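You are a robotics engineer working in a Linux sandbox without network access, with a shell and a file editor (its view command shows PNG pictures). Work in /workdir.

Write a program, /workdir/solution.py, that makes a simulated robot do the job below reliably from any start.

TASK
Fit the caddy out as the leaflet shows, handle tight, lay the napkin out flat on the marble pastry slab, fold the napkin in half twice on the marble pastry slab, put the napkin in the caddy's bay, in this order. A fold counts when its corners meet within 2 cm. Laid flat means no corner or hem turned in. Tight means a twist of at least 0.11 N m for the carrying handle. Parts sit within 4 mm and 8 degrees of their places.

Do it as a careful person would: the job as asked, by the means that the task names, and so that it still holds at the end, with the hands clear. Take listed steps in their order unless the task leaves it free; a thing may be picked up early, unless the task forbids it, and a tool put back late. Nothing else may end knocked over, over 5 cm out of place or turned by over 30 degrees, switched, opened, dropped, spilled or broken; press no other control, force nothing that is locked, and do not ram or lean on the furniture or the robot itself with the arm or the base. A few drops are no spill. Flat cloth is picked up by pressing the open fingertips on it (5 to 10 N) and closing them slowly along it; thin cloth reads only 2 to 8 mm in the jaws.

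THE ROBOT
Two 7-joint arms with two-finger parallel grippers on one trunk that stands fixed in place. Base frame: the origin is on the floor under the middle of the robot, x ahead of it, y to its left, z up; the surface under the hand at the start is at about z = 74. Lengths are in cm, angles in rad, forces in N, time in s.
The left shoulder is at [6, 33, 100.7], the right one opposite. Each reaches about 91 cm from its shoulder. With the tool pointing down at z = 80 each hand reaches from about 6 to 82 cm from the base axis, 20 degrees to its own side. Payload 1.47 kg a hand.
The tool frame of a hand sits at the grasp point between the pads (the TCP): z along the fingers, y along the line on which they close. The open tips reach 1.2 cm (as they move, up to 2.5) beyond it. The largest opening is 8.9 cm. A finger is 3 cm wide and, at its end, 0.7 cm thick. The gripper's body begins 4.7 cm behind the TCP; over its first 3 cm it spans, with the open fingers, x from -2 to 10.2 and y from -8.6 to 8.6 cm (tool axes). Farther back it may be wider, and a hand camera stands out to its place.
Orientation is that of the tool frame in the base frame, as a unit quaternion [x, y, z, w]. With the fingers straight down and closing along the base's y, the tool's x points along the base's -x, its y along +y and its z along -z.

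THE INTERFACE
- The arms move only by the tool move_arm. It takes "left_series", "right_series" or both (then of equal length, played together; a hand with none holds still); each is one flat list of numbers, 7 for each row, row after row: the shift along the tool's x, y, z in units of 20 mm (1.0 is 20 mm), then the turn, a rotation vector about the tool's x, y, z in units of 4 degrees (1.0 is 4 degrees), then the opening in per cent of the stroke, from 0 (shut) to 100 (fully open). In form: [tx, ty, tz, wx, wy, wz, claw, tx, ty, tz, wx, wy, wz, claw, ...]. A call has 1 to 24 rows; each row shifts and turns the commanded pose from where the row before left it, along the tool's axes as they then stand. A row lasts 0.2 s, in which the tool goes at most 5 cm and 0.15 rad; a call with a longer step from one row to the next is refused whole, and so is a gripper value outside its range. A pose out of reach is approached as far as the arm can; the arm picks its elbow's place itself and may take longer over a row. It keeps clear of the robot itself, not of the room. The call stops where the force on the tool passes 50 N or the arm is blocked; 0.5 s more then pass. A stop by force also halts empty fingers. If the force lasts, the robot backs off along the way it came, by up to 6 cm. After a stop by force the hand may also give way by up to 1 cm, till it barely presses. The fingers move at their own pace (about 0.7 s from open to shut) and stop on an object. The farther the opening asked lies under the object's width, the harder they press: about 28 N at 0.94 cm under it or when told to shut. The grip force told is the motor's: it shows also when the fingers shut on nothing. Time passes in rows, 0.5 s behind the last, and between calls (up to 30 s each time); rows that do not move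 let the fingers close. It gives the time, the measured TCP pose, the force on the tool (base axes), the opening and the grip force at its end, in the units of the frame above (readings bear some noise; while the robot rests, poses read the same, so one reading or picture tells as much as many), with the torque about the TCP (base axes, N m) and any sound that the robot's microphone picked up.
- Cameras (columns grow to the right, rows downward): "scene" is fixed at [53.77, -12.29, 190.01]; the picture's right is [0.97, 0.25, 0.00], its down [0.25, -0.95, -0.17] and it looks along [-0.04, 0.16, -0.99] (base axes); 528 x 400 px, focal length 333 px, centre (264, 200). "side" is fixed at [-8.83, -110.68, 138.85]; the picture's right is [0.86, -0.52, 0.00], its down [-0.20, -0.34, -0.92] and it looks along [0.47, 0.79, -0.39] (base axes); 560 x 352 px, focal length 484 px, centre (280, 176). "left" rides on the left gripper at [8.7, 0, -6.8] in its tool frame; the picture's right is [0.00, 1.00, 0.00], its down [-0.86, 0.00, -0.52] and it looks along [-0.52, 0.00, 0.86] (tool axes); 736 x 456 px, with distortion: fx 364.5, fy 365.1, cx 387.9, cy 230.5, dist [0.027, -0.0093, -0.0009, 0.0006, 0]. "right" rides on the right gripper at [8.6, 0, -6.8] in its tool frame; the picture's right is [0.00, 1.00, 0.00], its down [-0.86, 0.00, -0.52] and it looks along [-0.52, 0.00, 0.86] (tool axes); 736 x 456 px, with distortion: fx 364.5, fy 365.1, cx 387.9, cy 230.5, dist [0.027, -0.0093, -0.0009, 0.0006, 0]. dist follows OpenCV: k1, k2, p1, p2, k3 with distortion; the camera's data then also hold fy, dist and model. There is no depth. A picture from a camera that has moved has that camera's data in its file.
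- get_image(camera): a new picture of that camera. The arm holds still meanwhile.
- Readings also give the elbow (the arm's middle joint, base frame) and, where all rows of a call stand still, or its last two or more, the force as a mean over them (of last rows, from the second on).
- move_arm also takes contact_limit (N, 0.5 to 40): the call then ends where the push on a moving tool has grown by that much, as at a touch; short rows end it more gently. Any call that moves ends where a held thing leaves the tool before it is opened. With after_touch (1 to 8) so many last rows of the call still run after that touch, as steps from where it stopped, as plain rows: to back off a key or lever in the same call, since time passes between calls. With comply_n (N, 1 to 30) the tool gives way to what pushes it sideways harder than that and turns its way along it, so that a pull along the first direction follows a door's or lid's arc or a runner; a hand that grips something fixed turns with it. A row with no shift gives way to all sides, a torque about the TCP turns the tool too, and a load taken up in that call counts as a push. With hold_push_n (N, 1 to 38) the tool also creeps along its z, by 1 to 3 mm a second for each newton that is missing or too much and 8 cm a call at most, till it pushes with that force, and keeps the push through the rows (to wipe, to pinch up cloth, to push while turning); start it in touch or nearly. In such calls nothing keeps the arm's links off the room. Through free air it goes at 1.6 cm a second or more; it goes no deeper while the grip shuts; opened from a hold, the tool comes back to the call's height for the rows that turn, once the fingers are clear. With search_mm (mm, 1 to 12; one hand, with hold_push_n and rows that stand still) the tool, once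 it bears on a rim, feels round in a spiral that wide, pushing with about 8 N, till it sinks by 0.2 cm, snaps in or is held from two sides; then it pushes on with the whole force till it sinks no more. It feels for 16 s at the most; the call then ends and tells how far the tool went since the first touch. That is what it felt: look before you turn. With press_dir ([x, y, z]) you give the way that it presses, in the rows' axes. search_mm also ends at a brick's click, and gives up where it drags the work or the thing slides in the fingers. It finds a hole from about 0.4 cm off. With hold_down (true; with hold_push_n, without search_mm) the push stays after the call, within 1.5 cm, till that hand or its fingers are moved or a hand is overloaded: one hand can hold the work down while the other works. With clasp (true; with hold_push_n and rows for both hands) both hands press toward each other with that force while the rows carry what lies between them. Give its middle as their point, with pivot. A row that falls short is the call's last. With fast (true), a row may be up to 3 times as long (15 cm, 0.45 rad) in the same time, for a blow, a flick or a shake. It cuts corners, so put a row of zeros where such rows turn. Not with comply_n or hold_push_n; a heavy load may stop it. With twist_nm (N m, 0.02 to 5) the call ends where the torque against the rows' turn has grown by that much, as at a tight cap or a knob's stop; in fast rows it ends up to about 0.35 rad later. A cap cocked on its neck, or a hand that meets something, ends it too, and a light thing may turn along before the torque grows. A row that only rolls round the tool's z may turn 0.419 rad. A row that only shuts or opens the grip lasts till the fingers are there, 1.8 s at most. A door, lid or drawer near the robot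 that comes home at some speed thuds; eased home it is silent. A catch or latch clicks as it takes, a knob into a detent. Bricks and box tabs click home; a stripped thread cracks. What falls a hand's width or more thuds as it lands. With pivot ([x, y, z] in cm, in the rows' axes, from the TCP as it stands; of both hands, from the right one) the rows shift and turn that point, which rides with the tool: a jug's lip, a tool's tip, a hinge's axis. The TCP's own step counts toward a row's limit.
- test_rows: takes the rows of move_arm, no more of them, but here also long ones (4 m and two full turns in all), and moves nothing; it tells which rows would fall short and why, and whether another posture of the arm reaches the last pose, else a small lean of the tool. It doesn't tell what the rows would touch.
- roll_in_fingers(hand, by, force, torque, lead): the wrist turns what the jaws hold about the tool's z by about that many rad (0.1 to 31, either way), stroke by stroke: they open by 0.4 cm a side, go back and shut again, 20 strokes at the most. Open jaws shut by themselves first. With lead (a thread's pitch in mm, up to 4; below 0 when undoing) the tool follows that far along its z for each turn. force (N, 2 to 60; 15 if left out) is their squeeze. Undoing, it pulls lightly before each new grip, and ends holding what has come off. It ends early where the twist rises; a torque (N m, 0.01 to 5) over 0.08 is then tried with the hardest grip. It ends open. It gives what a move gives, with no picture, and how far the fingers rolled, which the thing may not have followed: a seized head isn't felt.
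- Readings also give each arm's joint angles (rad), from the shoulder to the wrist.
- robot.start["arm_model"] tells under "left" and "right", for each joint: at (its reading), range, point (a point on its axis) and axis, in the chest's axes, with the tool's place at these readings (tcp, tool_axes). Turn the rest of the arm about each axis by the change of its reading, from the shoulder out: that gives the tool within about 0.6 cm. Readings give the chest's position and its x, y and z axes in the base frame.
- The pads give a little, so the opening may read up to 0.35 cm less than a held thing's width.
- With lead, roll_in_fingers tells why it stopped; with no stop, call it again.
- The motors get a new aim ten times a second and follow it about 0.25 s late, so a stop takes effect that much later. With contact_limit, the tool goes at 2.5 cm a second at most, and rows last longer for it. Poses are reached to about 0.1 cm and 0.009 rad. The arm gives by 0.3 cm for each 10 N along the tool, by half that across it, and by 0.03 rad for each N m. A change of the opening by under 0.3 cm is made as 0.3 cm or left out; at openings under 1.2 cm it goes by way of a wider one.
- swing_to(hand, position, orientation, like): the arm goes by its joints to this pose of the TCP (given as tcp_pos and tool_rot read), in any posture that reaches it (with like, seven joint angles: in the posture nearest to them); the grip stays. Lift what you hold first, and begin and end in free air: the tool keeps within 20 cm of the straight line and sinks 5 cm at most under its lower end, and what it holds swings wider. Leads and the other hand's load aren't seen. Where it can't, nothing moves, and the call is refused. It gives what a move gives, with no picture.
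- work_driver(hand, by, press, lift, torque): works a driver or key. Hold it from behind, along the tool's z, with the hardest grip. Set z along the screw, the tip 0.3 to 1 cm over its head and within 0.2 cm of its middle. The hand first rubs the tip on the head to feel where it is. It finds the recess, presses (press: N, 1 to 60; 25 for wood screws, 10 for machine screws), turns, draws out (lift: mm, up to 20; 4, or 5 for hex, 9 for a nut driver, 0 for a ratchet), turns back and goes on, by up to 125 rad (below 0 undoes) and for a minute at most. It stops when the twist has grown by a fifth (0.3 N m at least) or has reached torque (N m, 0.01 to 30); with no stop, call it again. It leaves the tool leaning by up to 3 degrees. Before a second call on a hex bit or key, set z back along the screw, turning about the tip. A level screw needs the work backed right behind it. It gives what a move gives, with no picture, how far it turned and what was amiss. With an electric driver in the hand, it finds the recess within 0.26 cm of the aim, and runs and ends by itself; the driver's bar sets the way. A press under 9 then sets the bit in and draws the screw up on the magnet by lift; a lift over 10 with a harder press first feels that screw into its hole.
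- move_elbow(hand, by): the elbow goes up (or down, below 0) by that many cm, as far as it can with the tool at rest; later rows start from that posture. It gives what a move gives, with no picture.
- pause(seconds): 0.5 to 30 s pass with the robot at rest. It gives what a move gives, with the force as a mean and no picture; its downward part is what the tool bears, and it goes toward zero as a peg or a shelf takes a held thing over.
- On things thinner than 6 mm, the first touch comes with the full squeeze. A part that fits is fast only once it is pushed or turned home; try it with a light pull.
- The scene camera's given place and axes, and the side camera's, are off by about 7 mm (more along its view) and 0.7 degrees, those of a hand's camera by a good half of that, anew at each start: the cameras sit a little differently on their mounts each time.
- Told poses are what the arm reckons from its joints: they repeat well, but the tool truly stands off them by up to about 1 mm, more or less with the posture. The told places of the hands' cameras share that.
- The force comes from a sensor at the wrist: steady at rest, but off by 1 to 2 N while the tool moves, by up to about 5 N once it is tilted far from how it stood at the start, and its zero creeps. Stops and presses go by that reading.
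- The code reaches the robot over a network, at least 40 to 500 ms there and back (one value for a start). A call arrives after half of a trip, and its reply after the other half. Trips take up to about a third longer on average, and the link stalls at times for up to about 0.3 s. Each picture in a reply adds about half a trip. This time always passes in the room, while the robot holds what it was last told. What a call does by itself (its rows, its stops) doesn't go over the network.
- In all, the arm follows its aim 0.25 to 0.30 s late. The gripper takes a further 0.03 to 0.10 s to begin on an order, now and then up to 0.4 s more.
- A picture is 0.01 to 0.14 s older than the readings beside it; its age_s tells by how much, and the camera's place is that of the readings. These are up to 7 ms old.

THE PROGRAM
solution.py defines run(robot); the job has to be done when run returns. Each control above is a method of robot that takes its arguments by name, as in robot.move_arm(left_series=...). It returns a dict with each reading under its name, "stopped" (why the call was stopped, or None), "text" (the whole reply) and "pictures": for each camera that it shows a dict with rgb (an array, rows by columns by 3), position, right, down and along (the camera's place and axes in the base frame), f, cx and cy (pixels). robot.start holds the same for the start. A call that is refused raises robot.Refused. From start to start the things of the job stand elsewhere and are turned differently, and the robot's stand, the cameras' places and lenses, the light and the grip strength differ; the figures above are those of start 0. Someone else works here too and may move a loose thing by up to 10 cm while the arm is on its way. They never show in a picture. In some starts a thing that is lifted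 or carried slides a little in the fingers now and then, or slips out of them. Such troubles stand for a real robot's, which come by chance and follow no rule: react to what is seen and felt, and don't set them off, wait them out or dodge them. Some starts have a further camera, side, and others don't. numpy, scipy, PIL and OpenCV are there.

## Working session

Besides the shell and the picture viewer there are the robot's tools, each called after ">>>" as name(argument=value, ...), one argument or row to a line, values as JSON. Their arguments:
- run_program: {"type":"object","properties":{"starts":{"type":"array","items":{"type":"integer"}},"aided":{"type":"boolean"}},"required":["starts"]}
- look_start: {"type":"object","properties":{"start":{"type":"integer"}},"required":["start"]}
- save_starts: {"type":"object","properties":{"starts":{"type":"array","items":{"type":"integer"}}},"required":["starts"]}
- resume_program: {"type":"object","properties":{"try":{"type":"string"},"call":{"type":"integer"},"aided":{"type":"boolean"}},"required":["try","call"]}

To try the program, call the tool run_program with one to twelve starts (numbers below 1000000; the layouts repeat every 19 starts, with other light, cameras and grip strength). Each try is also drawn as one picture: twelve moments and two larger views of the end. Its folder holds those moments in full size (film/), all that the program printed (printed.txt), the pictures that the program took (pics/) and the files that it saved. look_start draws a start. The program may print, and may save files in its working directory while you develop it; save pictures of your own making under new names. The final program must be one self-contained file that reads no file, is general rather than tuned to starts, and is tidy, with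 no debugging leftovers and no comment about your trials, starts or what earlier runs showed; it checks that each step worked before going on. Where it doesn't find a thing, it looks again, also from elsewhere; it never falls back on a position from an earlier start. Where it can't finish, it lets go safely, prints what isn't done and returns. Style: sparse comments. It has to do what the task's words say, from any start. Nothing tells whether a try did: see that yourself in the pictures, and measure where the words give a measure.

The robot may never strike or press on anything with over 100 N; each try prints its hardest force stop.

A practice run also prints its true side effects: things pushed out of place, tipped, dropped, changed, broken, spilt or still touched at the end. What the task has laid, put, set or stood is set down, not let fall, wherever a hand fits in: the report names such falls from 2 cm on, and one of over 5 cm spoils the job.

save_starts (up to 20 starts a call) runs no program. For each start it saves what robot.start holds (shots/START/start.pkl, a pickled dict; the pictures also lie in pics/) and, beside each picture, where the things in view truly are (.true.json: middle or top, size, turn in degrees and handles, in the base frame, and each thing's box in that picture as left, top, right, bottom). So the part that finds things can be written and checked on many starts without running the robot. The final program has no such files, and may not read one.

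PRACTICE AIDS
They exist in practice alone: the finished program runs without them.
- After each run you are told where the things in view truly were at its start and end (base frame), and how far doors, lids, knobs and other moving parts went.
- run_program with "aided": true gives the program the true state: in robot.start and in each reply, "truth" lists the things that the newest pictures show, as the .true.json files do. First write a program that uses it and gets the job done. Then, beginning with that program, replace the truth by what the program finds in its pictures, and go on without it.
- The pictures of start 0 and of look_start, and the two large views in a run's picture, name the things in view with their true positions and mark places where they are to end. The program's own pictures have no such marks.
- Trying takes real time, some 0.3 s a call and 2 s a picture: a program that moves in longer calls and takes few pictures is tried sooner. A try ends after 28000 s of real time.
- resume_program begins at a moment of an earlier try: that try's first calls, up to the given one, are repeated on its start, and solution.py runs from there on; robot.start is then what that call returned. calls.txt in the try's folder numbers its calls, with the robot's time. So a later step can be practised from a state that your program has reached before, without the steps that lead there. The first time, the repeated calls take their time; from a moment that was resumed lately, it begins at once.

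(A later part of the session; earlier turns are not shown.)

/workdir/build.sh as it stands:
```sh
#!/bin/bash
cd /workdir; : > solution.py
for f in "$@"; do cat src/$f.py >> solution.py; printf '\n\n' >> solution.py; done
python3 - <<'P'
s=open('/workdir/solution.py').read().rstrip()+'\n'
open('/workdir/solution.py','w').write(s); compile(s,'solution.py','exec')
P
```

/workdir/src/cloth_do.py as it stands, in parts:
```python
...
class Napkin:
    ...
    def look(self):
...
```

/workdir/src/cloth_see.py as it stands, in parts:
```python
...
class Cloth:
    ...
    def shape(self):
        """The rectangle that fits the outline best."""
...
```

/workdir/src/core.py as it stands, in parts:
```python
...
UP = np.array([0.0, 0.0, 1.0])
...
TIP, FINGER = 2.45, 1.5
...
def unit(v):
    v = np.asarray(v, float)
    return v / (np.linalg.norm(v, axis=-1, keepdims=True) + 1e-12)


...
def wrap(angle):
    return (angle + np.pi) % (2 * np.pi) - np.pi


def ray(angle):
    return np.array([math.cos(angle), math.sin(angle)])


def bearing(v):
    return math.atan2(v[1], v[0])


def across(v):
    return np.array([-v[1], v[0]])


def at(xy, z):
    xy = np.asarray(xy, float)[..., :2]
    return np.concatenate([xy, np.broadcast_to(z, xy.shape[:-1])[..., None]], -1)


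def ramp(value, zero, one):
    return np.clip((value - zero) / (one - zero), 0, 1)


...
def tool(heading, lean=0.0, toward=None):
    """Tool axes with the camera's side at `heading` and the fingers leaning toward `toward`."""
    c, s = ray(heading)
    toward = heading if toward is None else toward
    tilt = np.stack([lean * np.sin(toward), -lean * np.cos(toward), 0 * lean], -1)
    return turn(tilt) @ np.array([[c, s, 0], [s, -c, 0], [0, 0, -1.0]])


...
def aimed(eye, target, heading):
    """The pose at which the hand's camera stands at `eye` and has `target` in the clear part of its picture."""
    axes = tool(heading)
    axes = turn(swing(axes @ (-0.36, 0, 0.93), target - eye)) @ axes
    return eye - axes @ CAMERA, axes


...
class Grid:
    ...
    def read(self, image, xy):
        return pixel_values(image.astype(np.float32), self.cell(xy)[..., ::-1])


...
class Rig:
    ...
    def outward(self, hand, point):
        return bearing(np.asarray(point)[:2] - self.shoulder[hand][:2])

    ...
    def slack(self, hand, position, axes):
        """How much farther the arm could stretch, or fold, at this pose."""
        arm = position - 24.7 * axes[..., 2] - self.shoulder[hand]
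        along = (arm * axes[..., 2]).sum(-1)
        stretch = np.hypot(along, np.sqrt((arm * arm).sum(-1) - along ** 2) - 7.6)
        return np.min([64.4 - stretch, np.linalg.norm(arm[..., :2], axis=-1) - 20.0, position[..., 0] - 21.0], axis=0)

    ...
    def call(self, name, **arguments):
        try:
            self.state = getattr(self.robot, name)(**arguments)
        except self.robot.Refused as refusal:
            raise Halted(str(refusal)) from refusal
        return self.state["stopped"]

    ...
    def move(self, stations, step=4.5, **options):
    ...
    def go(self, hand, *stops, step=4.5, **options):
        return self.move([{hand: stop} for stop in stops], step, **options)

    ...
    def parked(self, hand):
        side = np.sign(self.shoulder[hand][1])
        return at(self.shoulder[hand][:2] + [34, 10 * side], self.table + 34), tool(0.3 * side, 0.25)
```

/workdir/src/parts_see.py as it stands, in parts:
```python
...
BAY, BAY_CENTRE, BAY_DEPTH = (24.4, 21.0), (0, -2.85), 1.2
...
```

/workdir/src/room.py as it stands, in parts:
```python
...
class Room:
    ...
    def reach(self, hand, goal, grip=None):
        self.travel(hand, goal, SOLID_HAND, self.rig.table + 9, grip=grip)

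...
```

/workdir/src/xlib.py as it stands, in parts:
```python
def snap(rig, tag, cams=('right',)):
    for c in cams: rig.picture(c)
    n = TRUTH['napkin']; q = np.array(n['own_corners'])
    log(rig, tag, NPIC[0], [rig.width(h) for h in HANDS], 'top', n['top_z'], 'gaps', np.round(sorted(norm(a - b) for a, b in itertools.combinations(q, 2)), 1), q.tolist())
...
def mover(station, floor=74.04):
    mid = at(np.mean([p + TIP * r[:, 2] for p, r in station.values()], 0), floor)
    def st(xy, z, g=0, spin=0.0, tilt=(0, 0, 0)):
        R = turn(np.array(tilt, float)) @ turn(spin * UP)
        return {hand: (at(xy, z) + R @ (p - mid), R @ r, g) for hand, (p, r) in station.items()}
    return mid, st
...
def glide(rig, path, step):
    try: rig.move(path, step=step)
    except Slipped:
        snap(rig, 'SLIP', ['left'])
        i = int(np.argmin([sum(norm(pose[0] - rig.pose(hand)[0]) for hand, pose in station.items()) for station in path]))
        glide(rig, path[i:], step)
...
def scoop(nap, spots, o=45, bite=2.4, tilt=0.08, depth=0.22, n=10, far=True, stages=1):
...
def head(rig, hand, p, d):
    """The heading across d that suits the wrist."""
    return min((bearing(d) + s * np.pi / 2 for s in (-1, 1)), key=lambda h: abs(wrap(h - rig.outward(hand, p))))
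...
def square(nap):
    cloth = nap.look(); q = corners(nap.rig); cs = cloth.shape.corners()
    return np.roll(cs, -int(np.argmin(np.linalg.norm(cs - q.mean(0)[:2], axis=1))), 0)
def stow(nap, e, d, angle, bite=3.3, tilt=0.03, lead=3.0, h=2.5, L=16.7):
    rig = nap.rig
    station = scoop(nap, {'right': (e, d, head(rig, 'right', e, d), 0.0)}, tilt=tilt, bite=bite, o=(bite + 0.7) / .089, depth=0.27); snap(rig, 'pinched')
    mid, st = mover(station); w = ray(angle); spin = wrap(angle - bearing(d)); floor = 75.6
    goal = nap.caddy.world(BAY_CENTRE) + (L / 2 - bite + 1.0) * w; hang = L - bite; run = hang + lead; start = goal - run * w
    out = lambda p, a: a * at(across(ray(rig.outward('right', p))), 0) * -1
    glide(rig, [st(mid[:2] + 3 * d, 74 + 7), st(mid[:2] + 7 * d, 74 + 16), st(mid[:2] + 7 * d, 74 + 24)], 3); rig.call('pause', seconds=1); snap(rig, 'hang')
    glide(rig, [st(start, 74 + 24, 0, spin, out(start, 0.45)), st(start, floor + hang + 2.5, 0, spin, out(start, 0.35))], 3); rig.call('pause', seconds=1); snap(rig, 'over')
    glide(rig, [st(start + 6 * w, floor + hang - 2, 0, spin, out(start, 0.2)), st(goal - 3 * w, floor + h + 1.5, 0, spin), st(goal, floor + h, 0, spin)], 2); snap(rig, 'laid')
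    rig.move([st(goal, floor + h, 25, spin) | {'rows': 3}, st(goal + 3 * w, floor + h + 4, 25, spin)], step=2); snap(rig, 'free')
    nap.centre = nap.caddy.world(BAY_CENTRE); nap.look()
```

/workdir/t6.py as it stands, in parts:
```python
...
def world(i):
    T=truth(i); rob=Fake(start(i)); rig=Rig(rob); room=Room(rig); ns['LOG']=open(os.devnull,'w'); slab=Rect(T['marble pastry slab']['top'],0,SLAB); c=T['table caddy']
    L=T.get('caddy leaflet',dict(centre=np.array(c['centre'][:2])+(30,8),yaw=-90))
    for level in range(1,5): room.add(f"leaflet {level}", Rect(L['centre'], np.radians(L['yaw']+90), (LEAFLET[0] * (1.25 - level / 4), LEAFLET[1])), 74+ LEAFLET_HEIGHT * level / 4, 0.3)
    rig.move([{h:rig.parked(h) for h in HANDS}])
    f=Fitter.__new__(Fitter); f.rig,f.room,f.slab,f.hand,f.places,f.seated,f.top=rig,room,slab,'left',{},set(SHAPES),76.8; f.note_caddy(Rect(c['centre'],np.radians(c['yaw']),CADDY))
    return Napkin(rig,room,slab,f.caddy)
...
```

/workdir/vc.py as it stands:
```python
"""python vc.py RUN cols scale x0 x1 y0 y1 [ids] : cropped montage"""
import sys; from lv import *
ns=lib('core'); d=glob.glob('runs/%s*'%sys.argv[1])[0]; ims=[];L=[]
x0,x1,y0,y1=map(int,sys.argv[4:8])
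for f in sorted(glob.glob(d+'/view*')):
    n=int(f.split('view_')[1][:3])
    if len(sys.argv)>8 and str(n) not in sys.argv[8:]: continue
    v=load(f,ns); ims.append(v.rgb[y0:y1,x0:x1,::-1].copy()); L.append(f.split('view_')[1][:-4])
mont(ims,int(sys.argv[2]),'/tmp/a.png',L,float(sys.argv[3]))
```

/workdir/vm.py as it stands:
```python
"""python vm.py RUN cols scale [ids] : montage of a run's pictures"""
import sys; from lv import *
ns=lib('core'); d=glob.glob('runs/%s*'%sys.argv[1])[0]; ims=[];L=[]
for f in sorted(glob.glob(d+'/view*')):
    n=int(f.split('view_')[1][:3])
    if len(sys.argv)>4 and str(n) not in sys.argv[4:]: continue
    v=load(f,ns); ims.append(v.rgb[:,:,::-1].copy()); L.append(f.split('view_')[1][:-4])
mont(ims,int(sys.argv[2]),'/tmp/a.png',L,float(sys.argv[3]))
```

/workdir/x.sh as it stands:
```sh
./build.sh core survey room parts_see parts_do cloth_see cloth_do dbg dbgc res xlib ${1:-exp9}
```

View /tmp/a.png

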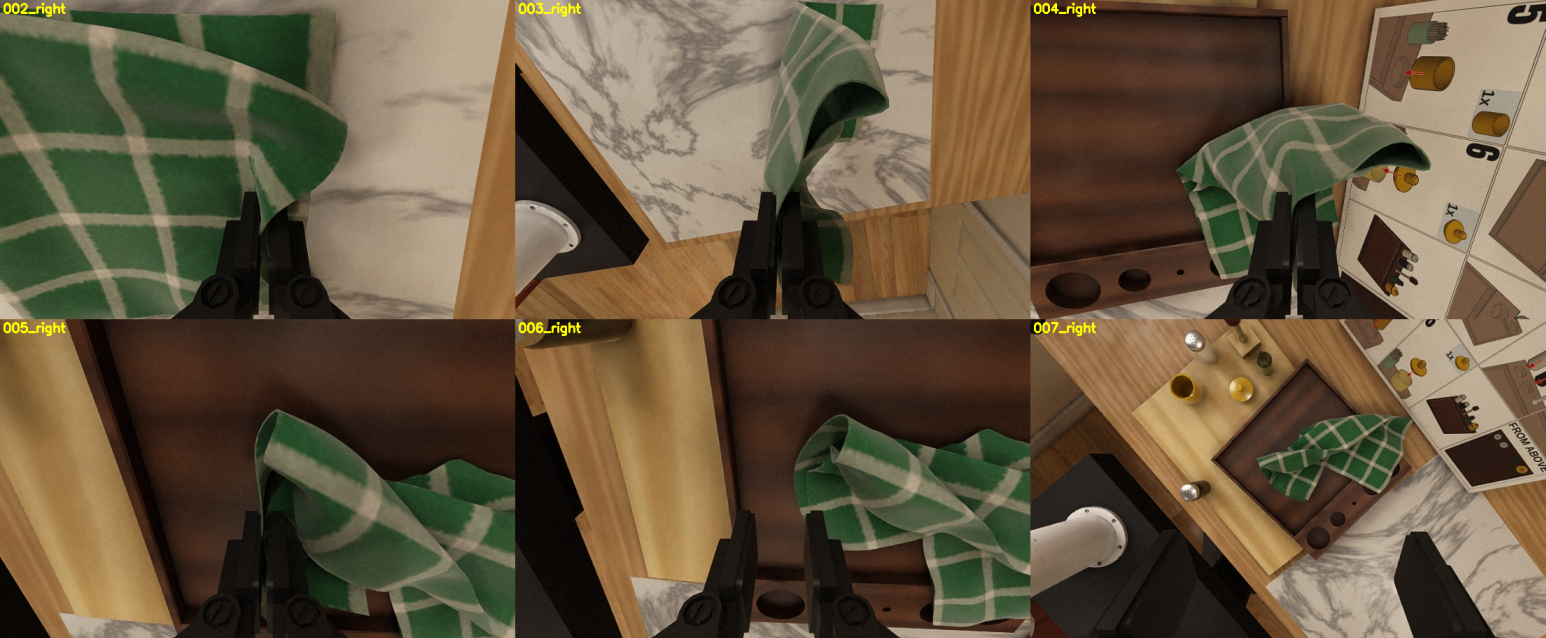

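```bash
cd /workdir && python - <<'EOF'
s=open('src/xlib.py').read()
s=s.replace("""st(start + 6 * w, floor + hang - 2, 0, spin, out(start, 0.2)), st(goal - 3 * w, floor + h + 1.5, 0, spin), st(goal, floor + h, 0, spin)], 2)""","""st(start + 6 * w, floor + hang - 2, 0, spin, out(start, 0.2)), st(goal - 3 * w, floor + h + 1.5, 0, spin, side), st(goal, floor + h, 0, spin, side)], 2)""")
s=s.replace("rig.move([st(goal, floor + h, 25, spin) | {'rows': 3}, st(goal + 3 * w, floor + h + 4, 25, spin)], step=2)","rig.move([st(goal, floor + h, 25, spin, side) | {'rows': 3}, st(goal + 3 * w, floor + h + 4, 25, spin, side)], step=2)")
s=s.replace("    glide(rig, [st(mid[:2] + 3 * d","    side = 0.3 * at(w, 0) * np.sign(w[0]) * (rig.slack('right', at(goal + 3 * w, 84), tool(0)) < 1)\n    glide(rig, [st(mid[:2] + 3 * d")
open('src/xlib.py','w').write(s)
EOF
cat > src/exp9.py <<'EOF'
def main(rig, nap):
    D, C, O, P = square(nap)
    stow(nap, (O + P) / 2, unit(D - P), nap.caddy.angle + np.pi)
EOF
./x.sh
```

```text
(no output)
```

>>> resume_program(
  try="035_start57",
  call=156,
  aided=true,
)

```text
start 57: the program ran to its end; ended at 462 s after 26 calls; force stops 0; side effects: none; picture: runs/038_start57/film.png
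truly, at the start (base frame, cm): table caddy middle [49.7, 17.4, 75.9], turned -173.0 degrees; salt shaker middle [47.1, 45.4, 78.3], turned 26.0 degrees; pepper shaker middle [29.7, 27.0, 78.3], turned -6.0 degrees; toothpick holder middle [54.3, 36.6, 78.1], turned -55.0 degrees; mustard pot middle [40.3, 42.1, 77.1], turned 21.0 degrees; mustard pot lid middle [48.0, 36.5, 76.3], turned -90.0 degrees; carrying handle middle [54.0, 42.7, 81.1], turned -90.0 degrees; napkin middle [59.7, -26.4, 75.8], its own corners [[60.0, -35.2, 74.1], [51.9, -27.5, 74.2], [65.6, -15.0, 74.1], [74.9, -27.7, 74.1]], 31% lying open; marble pastry slab top [49.5, -19.5, 74.0], turned 90.0 degrees; caddy's bay top [49.3, 20.3, 75.6], turned -173.0 degrees; small maple board middle [43.5, 25.5, 74.5], turned -90.0 degrees; handle block middle [54.0, 42.7, 75.8], turned -90.0 degrees; caddy leaflet middle [80.1, 14.1, 87.3], turned -89.0 degrees
truly, at the end (base frame, cm): table caddy middle [49.7, 17.4, 75.9], turned -173.0 degrees; salt shaker middle [47.1, 45.4, 78.3], turned 26.0 degrees; pepper shaker middle [29.7, 27.0, 78.3], turned -6.0 degrees; toothpick holder middle [54.3, 36.6, 78.1], turned -55.0 degrees; mustard pot middle [40.3, 42.1, 77.1], turned 21.0 degrees; mustard pot lid middle [48.0, 36.5, 76.3], turned -90.0 degrees; carrying handle middle [54.0, 42.7, 81.1], turned -90.0 degrees; napkin middle [50.5, 21.1, 76.3], its own corners [[42.5, 14.0, 75.7], [42.0, 14.9, 75.7], [44.9, 13.7, 75.7], [41.3, 14.2, 76.3]], 26% lying open; marble pastry slab top [49.5, -19.5, 74.0], turned 90.0 degrees; caddy's bay top [49.4, 20.3, 75.6], turned -173.0 degrees; handle block middle [54.0, 42.7, 75.8], turned -90.0 degrees; small maple board middle [43.5, 25.5, 74.5],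 turned -90.0 degrees
```

```bash
cd /workdir && cat runs/038*/log.txt | cut -c1-220 && python vm.py 038 3 0.7 2 3 4 5 6 7
```

```text
[419/8] LOOK 1 open 0.26 top 75.8 gaps [0.4, 0.6, 0.9, 0.9, 1.4, 1.5] z [74.2, 74.4, 74.6, 74.1] err [-5.19, 9.76] area 0.26 size [16.67, 16.85] sides [16.31, 16.07, 16.42, 16.43] flaws [0.47, 0.45] cut 0 hems [[17, [1.0
[438/71] scoop {'right': 4.47} [[10.17]] [0.48]
[438/75] pinched 2 [4.0, 0.48] top 76.8 gaps [0.4, 0.6, 0.9, 0.9, 1.4, 1.5] [[63.0, -29.3, 74.2], [63.8, -29.7, 74.4], [63.8, -29.3, 74.6], [62.6, -28.9, 74.1]]
[442/98] hang 3 [4.0, 0.24] top 99.4 gaps [1.5, 1.9, 2.0, 2.5, 3.3, 3.6] [[56.9, -23.7, 82.0], [57.7, -25.4, 81.8], [57.5, -25.3, 83.8], [57.0, -22.2, 82.0]]
[449/125] over 4 [4.0, 0.24] top 93.9 gaps [1.1, 1.8, 2.1, 2.3, 3.7, 3.8] [[39.6, 16.1, 75.6], [41.4, 15.1, 75.7], [41.4, 15.2, 76.8], [38.8, 17.7, 75.7]]
[453/146] laid 5 [4.0, 0.24] top 80.8 gaps [1.0, 1.2, 1.4, 2.4, 3.1, 3.7] [[42.5, 14.0, 75.7], [42.0, 14.9, 75.7], [44.9, 13.7, 75.6], [41.3, 14.2, 76.4]]
[455/158] free 6 [4.0, 2.24] top 79.1 gaps [1.0, 1.2, 1.4, 2.4, 3.1, 3.7] [[42.5, 14.0, 75.7], [42.0, 14.9, 75.7], [44.9, 13.7, 75.7], [41.3, 14.2, 76.3]]
[461/165] LOOK 7 open 0.26 top 79.1 gaps [1.0, 1.2, 1.4, 2.4, 3.1, 3.7] z [75.7, 75.7, 75.7, 76.3] err [7.5, 7.02] area 0.23 size [15.64, 15.43] sides [15.65, 15.01, 15.53, 15.14] flaws [1.02, 0.25] cut 0 hems [[16, [1.0
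```

View /tmp/a.png

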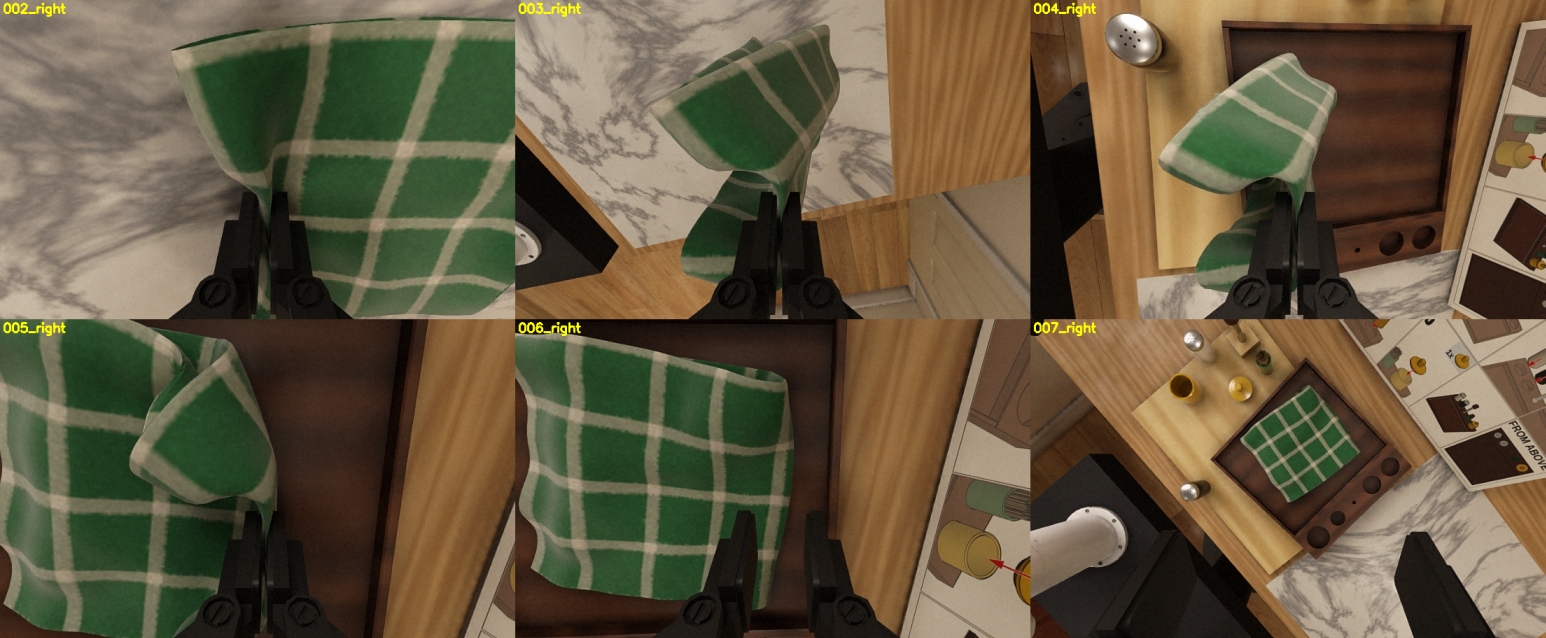

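```bash
cd /workdir
python - <<'EOF'
s=open('src/xlib.py').read()
a=s.index("def stow("); 
s=s[:a]+'''def stow(nap, e, d, angle, bite=3.3, tilt=0.03, lead=5.0, h=2.5, L=16.7, hang=None, o=None, depth=0.27, flipped=True):
    rig = nap.rig; o = o or (bite + 0.7) / .089; heading = head(rig, 'right', e, d)
    station = scoop(nap, {'right': (e, d, heading, 0.0)}, tilt=tilt, bite=bite, o=o, depth=depth); snap(rig, 'pinched')
    p, r = station['right']; station = {'right': (p + TIP * r[:, 2] + TIP * UP, tool(heading))}
    mid, st = mover(station); w = ray(angle); spin = wrap(angle - bearing(d if flipped else -d)); floor = 75.6
    hang = hang or L - bite + 1; goal = nap.caddy.world(BAY_CENTRE) + (hang - L / 2) * w; run = hang + lead; start = goal - run * w
    out = lambda p, a: a * at(across(ray(rig.outward('right', p))), 0) * -1
    side = 0.3 * at(w, 0) * np.sign(w[0]) * (rig.slack('right', at(goal + 3 * w, 84), tool(0)) < 1)
    glide(rig, [st(mid[:2] + 2 * d, 74 + 7), st(mid[:2] + 7 * d, 74 + 15), st(mid[:2] + 7 * d, 74 + hang + 8)], 3); rig.call('pause', seconds=1); snap(rig, 'hang')
    glide(rig, [st(start, 74 + hang + 8, 0, spin, out(start, 0.45)), st(start, floor + hang + 2.5, 0, spin, out(start, 0.35))], 3); rig.call('pause', seconds=1); snap(rig, 'over')
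    glide(rig, [st(start + 8 * w, floor + hang - 2.5, 0, spin, out(start, 0.2)), st(goal - 3 * w, floor + h + 1.5, 0, spin, side), st(goal, floor + h, 0, spin, side)], 2); snap(rig, 'laid')
    rig.move([st(goal, floor + h, 25, spin, side) | {'rows': 3}, st(goal + 3 * w, floor + h + 4, 25, spin, side)], step=2); snap(rig, 'free')
    nap.centre = nap.caddy.world(BAY_CENTRE); nap.look()
'''
open('src/xlib.py','w').write(s)
EOF
cat > src/exp9.py <<'EOF'
def main(rig, nap):
    D, C, O, P = square(nap)
    stow(nap, (O + P) / 2, unit(D - P), nap.caddy.angle + np.pi, bite=5.2, hang=13.5)
EOF
./x.sh
```

```text
(no output)
```

>>> resume_program(
  try="035_start57",
  call=156,
  aided=true,
)

```text
start 57: the program ran to its end; ended at 457 s after 26 calls; force stops 0; side effects: none; picture: runs/039_start57/film.png
truly, at the start (base frame, cm): table caddy middle [49.7, 17.4, 75.9], turned -173.0 degrees; salt shaker middle [47.1, 45.4, 78.3], turned 26.0 degrees; pepper shaker middle [29.7, 27.0, 78.3], turned -6.0 degrees; toothpick holder middle [54.3, 36.6, 78.1], turned -55.0 degrees; mustard pot middle [40.3, 42.1, 77.1], turned 21.0 degrees; mustard pot lid middle [48.0, 36.5, 76.3], turned -90.0 degrees; carrying handle middle [54.0, 42.7, 81.1], turned -90.0 degrees; napkin middle [59.7, -26.4, 75.8], its own corners [[60.0, -35.2, 74.1], [51.9, -27.5, 74.2], [65.6, -15.0, 74.1], [74.9, -27.7, 74.1]], 31% lying open; marble pastry slab top [49.5, -19.5, 74.0], turned 90.0 degrees; caddy's bay top [49.3, 20.3, 75.6], turned -173.0 degrees; small maple board middle [43.5, 25.5, 74.5], turned -90.0 degrees; handle block middle [54.0, 42.7, 75.8], turned -90.0 degrees; caddy leaflet middle [80.1, 14.1, 87.3], turned -89.0 degrees
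truly, at the end (base frame, cm): table caddy middle [49.7, 17.4, 75.9], turned -173.0 degrees; salt shaker middle [47.1, 45.4, 78.3], turned 26.0 degrees; pepper shaker middle [29.7, 27.0, 78.3], turned -6.0 degrees; toothpick holder middle [54.3, 36.6, 78.1], turned -55.0 degrees; mustard pot middle [40.3, 42.1, 77.1], turned 21.0 degrees; mustard pot lid middle [48.0, 36.5, 76.3], turned -90.0 degrees; carrying handle middle [54.0, 42.7, 81.1], turned -90.0 degrees; napkin middle [48.5, 21.0, 76.7], its own corners [[41.9, 16.5, 77.8], [43.6, 18.1, 75.9], [44.7, 15.8, 77.0], [40.1, 13.3, 75.7]], 26% lying open; marble pastry slab top [49.5, -19.5, 74.0], turned 90.0 degrees; caddy's bay top [49.4, 20.3, 75.6], turned -173.0 degrees; handle block middle [54.0, 42.7, 75.8], turned -90.0 degrees; small maple board middle [43.5, 25.5, 74.5], turned -90.0 degrees
```

```bash
cd /workdir && cat runs/039*/log.txt | cut -c1-200 && python vm.py 039 6 0.4 2 3 4 5 6 7; cp /tmp/a.png /tmp/b.png
cat > src/exp9.py <<'EOF'
def main(rig, nap):
    D, C, O, P = square(nap)
    stow(nap, (O + P) / 2, unit(D - P), nap.caddy.angle + np.pi, bite=1.6, tilt=0.55, o=38, hang=15.5, depth=0.1)
EOF
./x.sh
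```

```text
[419/8] LOOK 1 open 0.26 top 75.8 gaps [0.4, 0.6, 0.9, 0.9, 1.4, 1.5] z [74.2, 74.4, 74.6, 74.1] err [-5.19, 9.76] area 0.26 size [16.66, 16.84] sides [16.31, 16.07, 16.42, 16.43] flaws [0.47, 0.45] c
[433/47] scoop {'right': 4.53} [[9.45]] [1.24]
[433/50] pinched 2 [5.88, 1.24] top 77.5 gaps [0.4, 0.6, 1.0, 1.0, 1.4, 1.6] [[62.7, -29.4, 74.2], [63.6, -29.9, 74.3], [63.6, -29.5, 74.5], [62.3, -29.0, 74.1]]
[438/74] hang 3 [5.88, 1.2] top 97.8 gaps [1.3, 2.5, 3.4, 3.7, 4.2, 4.4] [[60.8, -26.9, 80.0], [64.4, -26.0, 80.4], [63.2, -27.0, 82.4], [60.0, -25.9, 79.9]]
[444/103] over 4 [5.88, 1.2] top 94.8 gaps [1.3, 2.6, 3.8, 4.0, 5.0, 5.2] [[36.3, 15.2, 76.3], [39.5, 17.6, 76.4], [39.6, 15.7, 78.2], [35.4, 14.4, 75.8]]
[448/122] laid 5 [5.88, 1.2] top 81.8 gaps [2.8, 3.1, 3.2, 4.3, 5.6, 6.1] [[41.8, 16.5, 77.8], [43.6, 18.1, 75.9], [44.8, 15.8, 76.9], [39.9, 13.3, 75.7]]
[451/132] free 6 [5.88, 2.2] top 78.7 gaps [2.8, 3.0, 3.0, 4.2, 5.4, 5.9] [[41.9, 16.5, 77.8], [43.6, 18.1, 75.9], [44.7, 15.8, 77.0], [40.1, 13.3, 75.7]]
[457/138] LOOK 7 open 0.26 top 78.7 gaps [2.8, 3.0, 3.0, 4.2, 5.4, 5.9] z [77.8, 75.9, 77.0, 75.7] err [5.93, 5.21] area 0.24 size [16.91, 15.43] sides [14.45, 14.63, 15.64, 16.83] flaws [1.57, 2.0] c
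```

>>> resume_program(
  try="035_start57",
  call=156,
  aided=true,
)

```text
start 57: the program ran to its end; ended at 458 s after 26 calls; force stops 0; side effects: none; picture: runs/040_start57/film.png
truly, at the start (base frame, cm): table caddy middle [49.7, 17.4, 75.9], turned -173.0 degrees; salt shaker middle [47.1, 45.4, 78.3], turned 26.0 degrees; pepper shaker middle [29.7, 27.0, 78.3], turned -6.0 degrees; toothpick holder middle [54.3, 36.6, 78.1], turned -55.0 degrees; mustard pot middle [40.3, 42.1, 77.1], turned 21.0 degrees; mustard pot lid middle [48.0, 36.5, 76.3], turned -90.0 degrees; carrying handle middle [54.0, 42.7, 81.1], turned -90.0 degrees; napkin middle [59.7, -26.4, 75.8], its own corners [[60.0, -35.2, 74.1], [51.9, -27.5, 74.2], [65.6, -15.0, 74.1], [74.9, -27.7, 74.1]], 31% lying open; marble pastry slab top [49.5, -19.5, 74.0], turned 90.0 degrees; caddy's bay top [49.3, 20.3, 75.6], turned -173.0 degrees; small maple board middle [43.5, 25.5, 74.5], turned -90.0 degrees; handle block middle [54.0, 42.7, 75.8], turned -90.0 degrees; caddy leaflet middle [80.1, 14.1, 87.3], turned -89.0 degrees
truly, at the end (base frame, cm): table caddy middle [49.7, 17.4, 75.9], turned -173.0 degrees; salt shaker middle [47.1, 45.4, 78.3], turned 26.0 degrees; pepper shaker middle [29.7, 27.0, 78.3], turned -6.0 degrees; toothpick holder middle [54.3, 36.6, 78.1], turned -55.0 degrees; mustard pot middle [40.3, 42.1, 77.1], turned 21.0 degrees; mustard pot lid middle [48.0, 36.5, 76.3], turned -90.0 degrees; carrying handle middle [54.0, 42.7, 81.1], turned -90.0 degrees; napkin middle [50.1, 21.2, 76.2], its own corners [[41.6, 15.0, 76.2], [42.2, 14.4, 75.7], [43.7, 14.8, 76.4], [41.5, 15.0, 76.8]], 25% lying open; marble pastry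 slab top [49.5, -19.5, 74.0], turned 90.0 degrees; caddy's bay top [49.4, 20.3, 75.6], turned -173.0 degrees; handle block middle [54.0, 42.7, 75.8], turned -90.0 degrees; small maple board middle [43.5, 25.5, 74.5], turned -90.0 degrees
```

```bash
cd /workdir && cat runs/040*/log.txt | cut -c1-200 && python vm.py 040 6 0.4 2 3 4 5 6 7; python -c "
import cv2,numpy as np
a,b=cv2.imread('/tmp/b.png'),cv2.imread('/tmp/a.png'); w=min(a.shape[1],b.shape[1]); cv2.imwrite('/tmp/a.png',np.vstack([a[:,:w],b[:,:w]]))"
```

```text
[419/6] LOOK 1 open 0.26 top 75.8 gaps [0.4, 0.6, 0.9, 0.9, 1.4, 1.5] z [74.2, 74.4, 74.6, 74.1] err [-5.19, 9.76] area 0.26 size [16.66, 16.84] sides [16.31, 16.07, 16.42, 16.43] flaws [0.47, 0.45] c
[433/26] scoop {'right': -0.04} [[2.36]] [0.36]
[433/28] pinched 2 [3.35, 0.36] top 75.7 gaps [0.5, 0.6, 0.9, 1.0, 1.4, 1.6] [[63.2, -29.0, 74.2], [64.1, -29.4, 74.4], [64.0, -29.0, 74.6], [62.7, -28.7, 74.1]]
[438/63] hang 3 [3.35, 0.36] top 99.2 gaps [0.9, 1.7, 2.5, 2.7, 4.2, 4.3] [[55.3, -24.5, 81.9], [57.1, -26.3, 81.9], [57.7, -25.7, 82.0], [54.0, -23.6, 82.5]]
[444/114] over 4 [3.35, 0.36] top 96.5 gaps [0.8, 1.3, 1.4, 1.8, 2.5, 2.7] [[37.0, 14.9, 77.2], [38.2, 15.2, 76.9], [38.5, 15.8, 77.3], [35.8, 15.5, 77.5]]
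[448/143] laid 5 [3.35, 0.36] top 80.9 gaps [0.5, 1.0, 1.5, 1.7, 2.2, 2.4] [[41.5, 15.0, 76.2], [42.2, 14.5, 75.7], [43.7, 14.9, 76.4], [41.3, 15.1, 76.7]]
[451/152] free 6 [3.35, 2.24] top 77.7 gaps [0.6, 1.0, 1.4, 1.7, 2.1, 2.2] [[41.6, 15.0, 76.2], [42.2, 14.4, 75.7], [43.7, 14.8, 76.4], [41.5, 15.0, 76.8]]
[457/159] LOOK 7 open 0.25 top 77.7 gaps [0.6, 1.0, 1.4, 1.7, 2.1, 2.2] z [76.2, 75.7, 76.4, 76.8] err [8.05, 6.75] area 0.23 size [15.45, 15.81] sides [15.4, 16.05, 15.51, 14.41] flaws [0.57, 0.67] c
```

View /tmp/a.png

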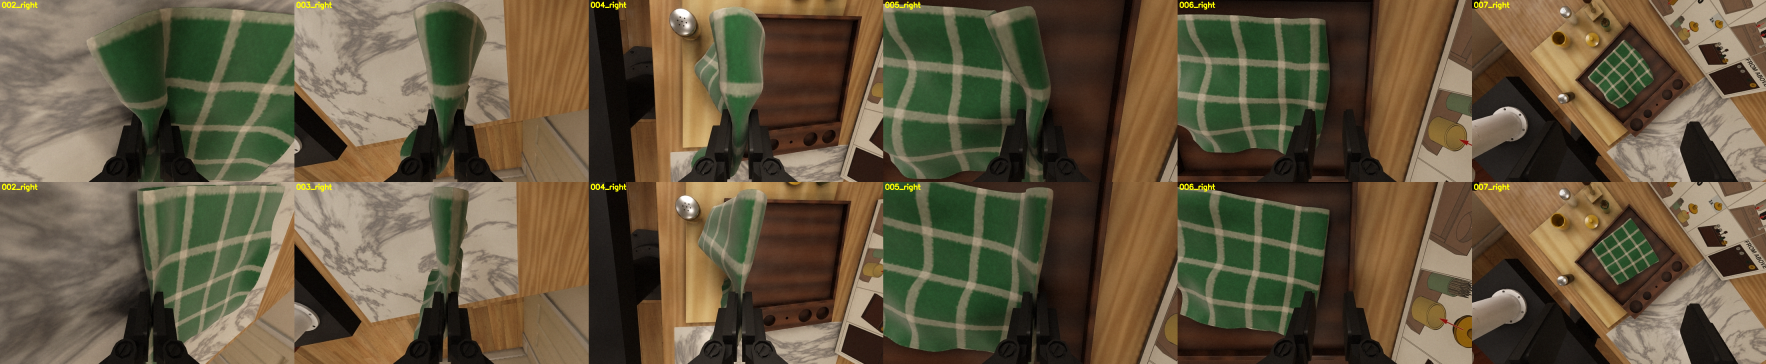

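```bash
cd /workdir
python - <<'EOF'
s=open('src/xlib.py').read()
s+='''def stow2(nap, e, d, angle, path, bite=1.6, tilt=0.55, o=38, flipped=False, hang=15.7, L=16.7, back=0.0, eye=None):
    """path: (distance before the goal, height of the tips above the bay's floor)"""
    rig = nap.rig; heading = head(rig, 'right', e, d); w = ray(angle); bay = nap.caddy.world(BAY_CENTRE)
    eye = at(bay + 30 * across(w) * np.sign(across(w)[1]) - 6 * w, 88); nap.room.reach('left', aimed(eye, at(bay - 6 * w, 74), bearing(bay - 6 * w - eye[:2])), 100)
    station = scoop(nap, {'right': (e, d, heading, 0.0)}, tilt=tilt, bite=bite, o=o, depth=0.1); snap(rig, 'pinched')
    p, r = station['right']; station = {'right': (p + TIP * r[:, 2] + TIP * UP, tool(heading))}
    mid, st = mover(station); spin = wrap(angle - bearing(d if flipped else -d)); floor = 75.6
    goal = bay + (hang - L / 2 + 1) * w
    def at_(run, h, g=0):
        xy = goal - run * w; a = next(a for a in np.arange(0, 1, 0.05) if rig.slack('right', at(xy, floor + h + 2), tool(0, a, rig.outward('right', xy))) > 1.5)
        return st(xy, floor + h, g, spin, -a * at(across(ray(rig.outward('right', xy))), 0) + back * ramp(h, 12, 4) * at(across(w), 0))
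    glide(rig, [st(mid[:2] + 2 * d, 74 + 7), st(mid[:2] + 7 * d, 74 + 14), st(mid[:2] + 12 * d, 74 + hang + 1), st(mid[:2] + 12 * d, 74 + hang + 8)], 3); rig.call('pause', seconds=1); snap(rig, 'hang')
    glide(rig, [at_(path[0][0], hang + 7)], 3)
    for run, h in path:
        glide(rig, [at_(run, h)], 2); snap(rig, 'at %s %s' % (run, h), ['left'])
    rig.move([at_(0, h, 25) | {'rows': 3}, at_(-2, h + 4, 25)], step=2); snap(rig, 'free', ['left'])
    rig.go('left', rig.parked('left')); nap.centre = bay; nap.look()
'''
open('src/xlib.py','w').write(s)
EOF
cat > src/exp9.py <<'EOF'
def main(rig, nap):
    D, C, O, P = square(nap)
    stow2(nap, (O + P) / 2, unit(D - P), nap.caddy.angle, [(22, 18), (19, 16.2), (15, 14.5), (10, 12), (5, 8), (0, 2.5)])
EOF
./x.sh
```

```text
(no output)
```

>>> resume_program(
  try="035_start57",
  call=156,
  aided=true,
)

```text
start 57: the program ran to its end; ended at 427 s after 6 calls; force stops 1, the hardest at 75 N; side effects: cruet salt is still touched; picture: runs/041_start57/film.png
truly, at the start (base frame, cm): table caddy middle [49.7, 17.4, 75.9], turned -173.0 degrees; salt shaker middle [47.1, 45.4, 78.3], turned 26.0 degrees; pepper shaker middle [29.7, 27.0, 78.3], turned -6.0 degrees; toothpick holder middle [54.3, 36.6, 78.1], turned -55.0 degrees; mustard pot middle [40.3, 42.1, 77.1], turned 21.0 degrees; mustard pot lid middle [48.0, 36.5, 76.3], turned -90.0 degrees; carrying handle middle [54.0, 42.7, 81.1], turned -90.0 degrees; napkin middle [59.7, -26.4, 75.8], its own corners [[60.0, -35.2, 74.1], [51.9, -27.5, 74.2], [65.6, -15.0, 74.1], [74.9, -27.7, 74.1]], 31% lying open; marble pastry slab top [49.5, -19.5, 74.0], turned 90.0 degrees; caddy's bay top [49.3, 20.3, 75.6], turned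 -173.0 degrees; small maple board middle [43.5, 25.5, 74.5], turned -90.0 degrees; handle block middle [54.0, 42.7, 75.8], turned -90.0 degrees; caddy leaflet middle [80.1, 14.1, 87.3], turned -89.0 degrees
truly, at the end (base frame, cm): table caddy middle [49.7, 17.4, 75.9], turned -173.0 degrees; salt shaker middle [47.1, 45.4, 78.3], turned 26.0 degrees; pepper shaker middle [29.7, 27.0, 78.3], turned -6.0 degrees; toothpick holder middle [54.3, 36.6, 78.1], turned -55.0 degrees; mustard pot middle [40.3, 42.1, 77.1], turned 21.0 degrees; mustard pot lid middle [48.0, 36.5, 76.3], turned -90.0 degrees; carrying handle middle [54.0, 42.7, 81.1], turned -90.0 degrees; napkin middle [58.1, -19.5, 74.3], its own corners [[63.2, -29.0, 74.2], [64.0, -29.3, 74.4], [64.0, -28.9, 74.6], [62.7, -28.6, 74.1]], 26% lying open; marble pastry slab top [49.5, -19.5, 74.0], turned 90.0 degrees; caddy's bay top [49.4, 20.3, 75.6], turned -173.0 degrees; handle block middle [54.0, 42.7, 75.8], turned -90.0 degrees; small maple board middle [43.5, 25.5, 74.5], turned -90.0 degrees; caddy leaflet middle [80.1, 14.1, 87.3], turned -89.0 degrees
```

```bash
cd /workdir && cat runs/041*/log.txt | cut -c1-200 && python vc.py 041 4 0.8 120 640 0 300 4 5 6 7 8 9 10 11
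```

```text
[419/7] LOOK 1 open 0.26 top 75.8 gaps [0.4, 0.6, 0.9, 0.9, 1.4, 1.5] z [74.2, 74.4, 74.6, 74.1] err [-5.19, 9.76] area 0.26 size [16.67, 16.85] sides [16.31, 16.07, 16.42, 16.43] flaws [0.47, 0.45] c
[427/15]   ! stopped in row 13 (left hand): the force on the tool passed its limit at 75 N (the readings are from after the stop); the commanded pose is now the measured one
Traceback (most recent call last):
  File "solution.py", line 2007, in run
    try: main(*begin(robot))
         ~~~~^^^^^^^^^^^^^^^
  File "solution.py", line 2138, in main
    stow2(nap, (O + P) / 2, unit(D - P), nap.caddy.angle, [(22, 18), (19, 16.2), (15, 14.5), (10, 12), (5, 8), (0, 2.5)])
    ~~~~~^^^^^^^^^^^^^^^^^^^^^^^^^^^^^^^^^^^^^^^^^^^^^^^^^^^^^^^^^^^^^^^^^^^^^^^^^^^^^^^^^^^^^^^^^^^^^^^^^^^^^^^^^^^^^^^^
  File "solution.py", line 2120, in stow2
    eye = at(bay + 30 * across(w) * np.sign(across(w)[1]) - 6 * w, 88); nap.room.reach('left', aimed(eye, at(bay - 6 * w, 74), bearing(bay - 6 * w - eye[:2])), 100)
                                                                        ~~~~~~~~~~~~~~^^^^^^^^^^^^^^^^^^^^^^^^^^^^^^^^^^^^^^^^^^^^^^^^^^^^^^^^^^^^^^^^^^^^^^^^^^^^^^
  File "solution.py", line 664, in reach
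    self.travel(hand, goal, SOLID_HAND, self.rig.table + 9, grip=grip)
    ~~~~~~~~~~~^^^^^^^^^^^^^^^^^^^^^^^^^^^^^^^^^^^^^^^^^^^^^^^^^^^^^^^
  File "solution.py", line 661, in travel
    rig.go(hand, *max(ways, key=lambda way: way[0])[1])
    ~~~~~~^^^^^^^^^^^^^^^^^^^^^^^^^^^^^^^^^^^^^^^^^^^^^
  File "solution.py", line 402, in go
    return self.move([{hand: stop} for stop in stops], step, **options)
           ~~~~~~~~~^^^^^^^^^^^^^^^^^^^^^^^^^^^^^^^^^^^^^^^^^^^^^^^^^^^
  File "solution.py", line 394, in move
    touched = self.play({hand: [[*(r0.T @ (p1 - p0) / 2), *(np.degrees(rotvec(r0.T @ r1)) / 4), grip]
  File "solution.py", line 387, in play
    raise Halted(stopped)
<run_path>.Halted: stopped in row 13 (left hand): the force on the tool passed its limit at 75 N (the readings are from after the stop); the commanded pose is now the measured one
Traceback (most recent call last):
  File "/workdir/vc.py", line 9, in <module>
    mont(ims,int(sys.argv[2]),'/tmp/a.png',L,float(sys.argv[3]))
    ~~~~^^^^^^^^^^^^^^^^^^^^^^^^^^^^^^^^^^^^^^^^^^^^^^^^^^^^^^^^
  File "/workdir/mont.py", line 3, in mont
    h=max(i.shape[0] for i in ims); w=max(i.shape[1] for i in ims)
ValueError: max() iterable argument is empty
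```

View /tmp/a.png

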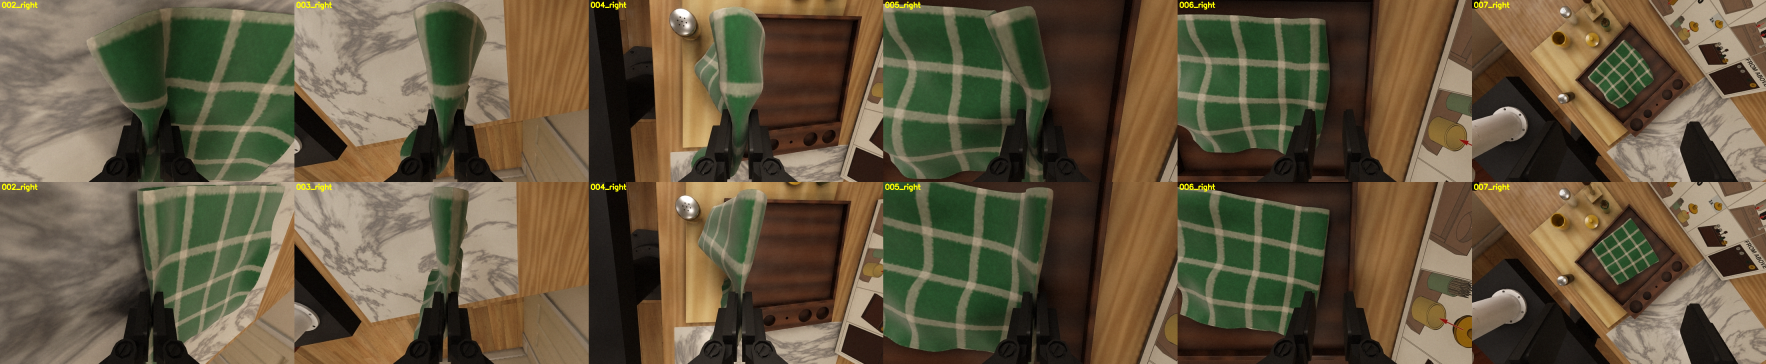

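```bash
cd /workdir && sed -i 's/np.sign(across(w)\[1\]) - 6 \* w, 88)/np.sign(across(w)[1]) - 6 * w, 98)/' src/xlib.py && ./x.sh
```

```text
(no output)
```

>>> resume_program(
  try="035_start57",
  call=156,
  aided=true,
)

```text
start 57: the program ran to its end; ended at 472 s after 36 calls; force stops 0; side effects: none; picture: runs/042_start57/film.png
truly, at the start (base frame, cm): table caddy middle [49.7, 17.4, 75.9], turned -173.0 degrees; salt shaker middle [47.1, 45.4, 78.3], turned 26.0 degrees; pepper shaker middle [29.7, 27.0, 78.3], turned -6.0 degrees; toothpick holder middle [54.3, 36.6, 78.1], turned -55.0 degrees; mustard pot middle [40.3, 42.1, 77.1], turned 21.0 degrees; mustard pot lid middle [48.0, 36.5, 76.3], turned -90.0 degrees; carrying handle middle [54.0, 42.7, 81.1], turned -90.0 degrees; napkin middle [59.7, -26.4, 75.8], its own corners [[60.0, -35.2, 74.1], [51.9, -27.5, 74.2], [65.6, -15.0, 74.1], [74.9, -27.7, 74.1]], 31% lying open; marble pastry slab top [49.5, -19.5, 74.0], turned 90.0 degrees; caddy's bay top [49.3, 20.3, 75.6], turned -173.0 degrees; small maple board middle [43.5, 25.5, 74.5], turned -90.0 degrees; handle block middle [54.0, 42.7, 75.8], turned -90.0 degrees; caddy leaflet middle [80.1, 14.1, 87.3], turned -89.0 degrees
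truly, at the end (base frame, cm): table caddy middle [49.7, 17.4, 75.9], turned -173.0 degrees; salt shaker middle [47.1, 45.4, 78.3], turned 26.0 degrees; pepper shaker middle [29.7, 27.0, 78.3], turned -6.0 degrees; toothpick holder middle [54.3, 36.6, 78.1], turned -55.0 degrees; mustard pot middle [40.3, 42.1, 77.1], turned 21.0 degrees; mustard pot lid middle [48.0, 36.5, 76.3], turned -90.0 degrees; carrying handle middle [54.0, 42.7, 81.1], turned -90.0 degrees; napkin middle [47.4, 19.9, 75.9], its own corners [[56.3, 13.5, 75.8], [57.0, 13.8, 75.8], [56.8, 13.7, 75.9], [55.9, 13.7, 75.7]], 26% lying open; marble pastry slab top [49.5, -19.5, 74.0], turned 90.0 degrees; caddy's bay top [49.4, 20.3, 75.6], turned -173.0 degrees; handle block middle [54.0, 42.7, 75.8], turned -90.0 degrees; small maple board middle [43.5, 25.5, 74.5], turned -90.0 degrees
```

```bash
cd /workdir && cat runs/042*/log.txt | cut -c1-200 && python vc.py 042 4 0.9 170 590 0 300 4 5 6 7 8 9 10 11
```

```text
[419/7] LOOK 1 open 0.26 top 75.8 gaps [0.4, 0.6, 0.9, 0.9, 1.4, 1.5] z [74.2, 74.4, 74.6, 74.1] err [-5.19, 9.76] area 0.26 size [16.67, 16.85] sides [16.31, 16.07, 16.42, 16.43] flaws [0.47, 0.45] c
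[440/37] scoop {'right': 0.01} [[2.42]] [0.36]
[440/39] pinched 2 [3.35, 0.36] top 75.7 gaps [0.4, 0.6, 0.9, 0.9, 1.4, 1.5] [[63.2, -29.0, 74.2], [64.0, -29.4, 74.4], [64.0, -29.0, 74.6], [62.7, -28.7, 74.1]]
[446/74] hang 3 [3.35, 0.36] top 99.3 gaps [0.5, 1.2, 1.2, 1.4, 2.3, 2.4] [[61.6, -26.6, 82.0], [62.7, -27.0, 81.8], [63.0, -26.6, 82.0], [60.7, -26.0, 82.4]]
[452/111] at 22 18 4 [3.35, 0.36] top 96.6 gaps [0.8, 1.2, 1.5, 1.7, 2.5, 2.8] [[64.9, 18.7, 77.2], [66.0, 19.1, 76.9], [66.4, 19.4, 77.5], [63.6, 19.4, 77.5]]
[453/125] at 19 16.2 5 [3.35, 0.36] top 94.1 gaps [0.5, 0.7, 0.8, 0.8, 0.8, 1.2] [[63.3, 17.8, 75.6], [63.8, 18.3, 75.2], [63.8, 18.4, 75.7], [63.2, 18.1, 76.2]]
[455/138] at 15 14.5 6 [3.35, 0.36] top 92.1 gaps [0.3, 0.5, 0.8, 0.8, 1.1, 1.3] [[63.7, 17.1, 76.0], [64.1, 17.5, 75.5], [64.0, 17.5, 75.8], [63.2, 17.5, 76.5]]
[457/154] at 10 12 7 [3.35, 0.36] top 89.4 gaps [0.3, 0.5, 0.7, 1.4, 1.9, 2.1] [[60.8, 15.0, 75.6], [61.5, 15.2, 75.6], [61.3, 15.0, 75.7], [59.4, 15.0, 75.6]]
[459/172] at 5 8 8 [3.35, 0.36] top 85.4 gaps [0.2, 0.6, 0.7, 0.8, 1.4, 1.5] [[59.0, 14.3, 75.7], [59.7, 14.5, 75.7], [59.6, 14.3, 75.8], [58.2, 14.3, 75.6]]
[461/198] at 0 2.5 9 [3.35, 0.36] top 80.0 gaps [0.2, 0.5, 0.5, 0.7, 1.0, 1.1] [[56.3, 13.5, 75.8], [57.0, 13.7, 75.8], [56.8, 13.6, 75.9], [55.9, 13.7, 75.6]]
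[464/207] free 10 [3.35, 2.24] top 77.8 gaps [0.2, 0.5, 0.5, 0.8, 0.9, 1.1] [[56.3, 13.5, 75.8], [57.0, 13.8, 75.8], [56.8, 13.7, 75.9], [55.9, 13.7, 75.7]]
[471/214] LOOK 11 open 0.26 top 77.8 gaps [0.2, 0.5, 0.5, 0.8, 0.9, 1.1] z [75.8, 75.8, 75.9, 75.7] err [-9.08, 6.56] area 0.24 size [16.02, 15.85] sides [15.45, 15.97, 15.6, 15.87] flaws [0.34, 0.27]
```

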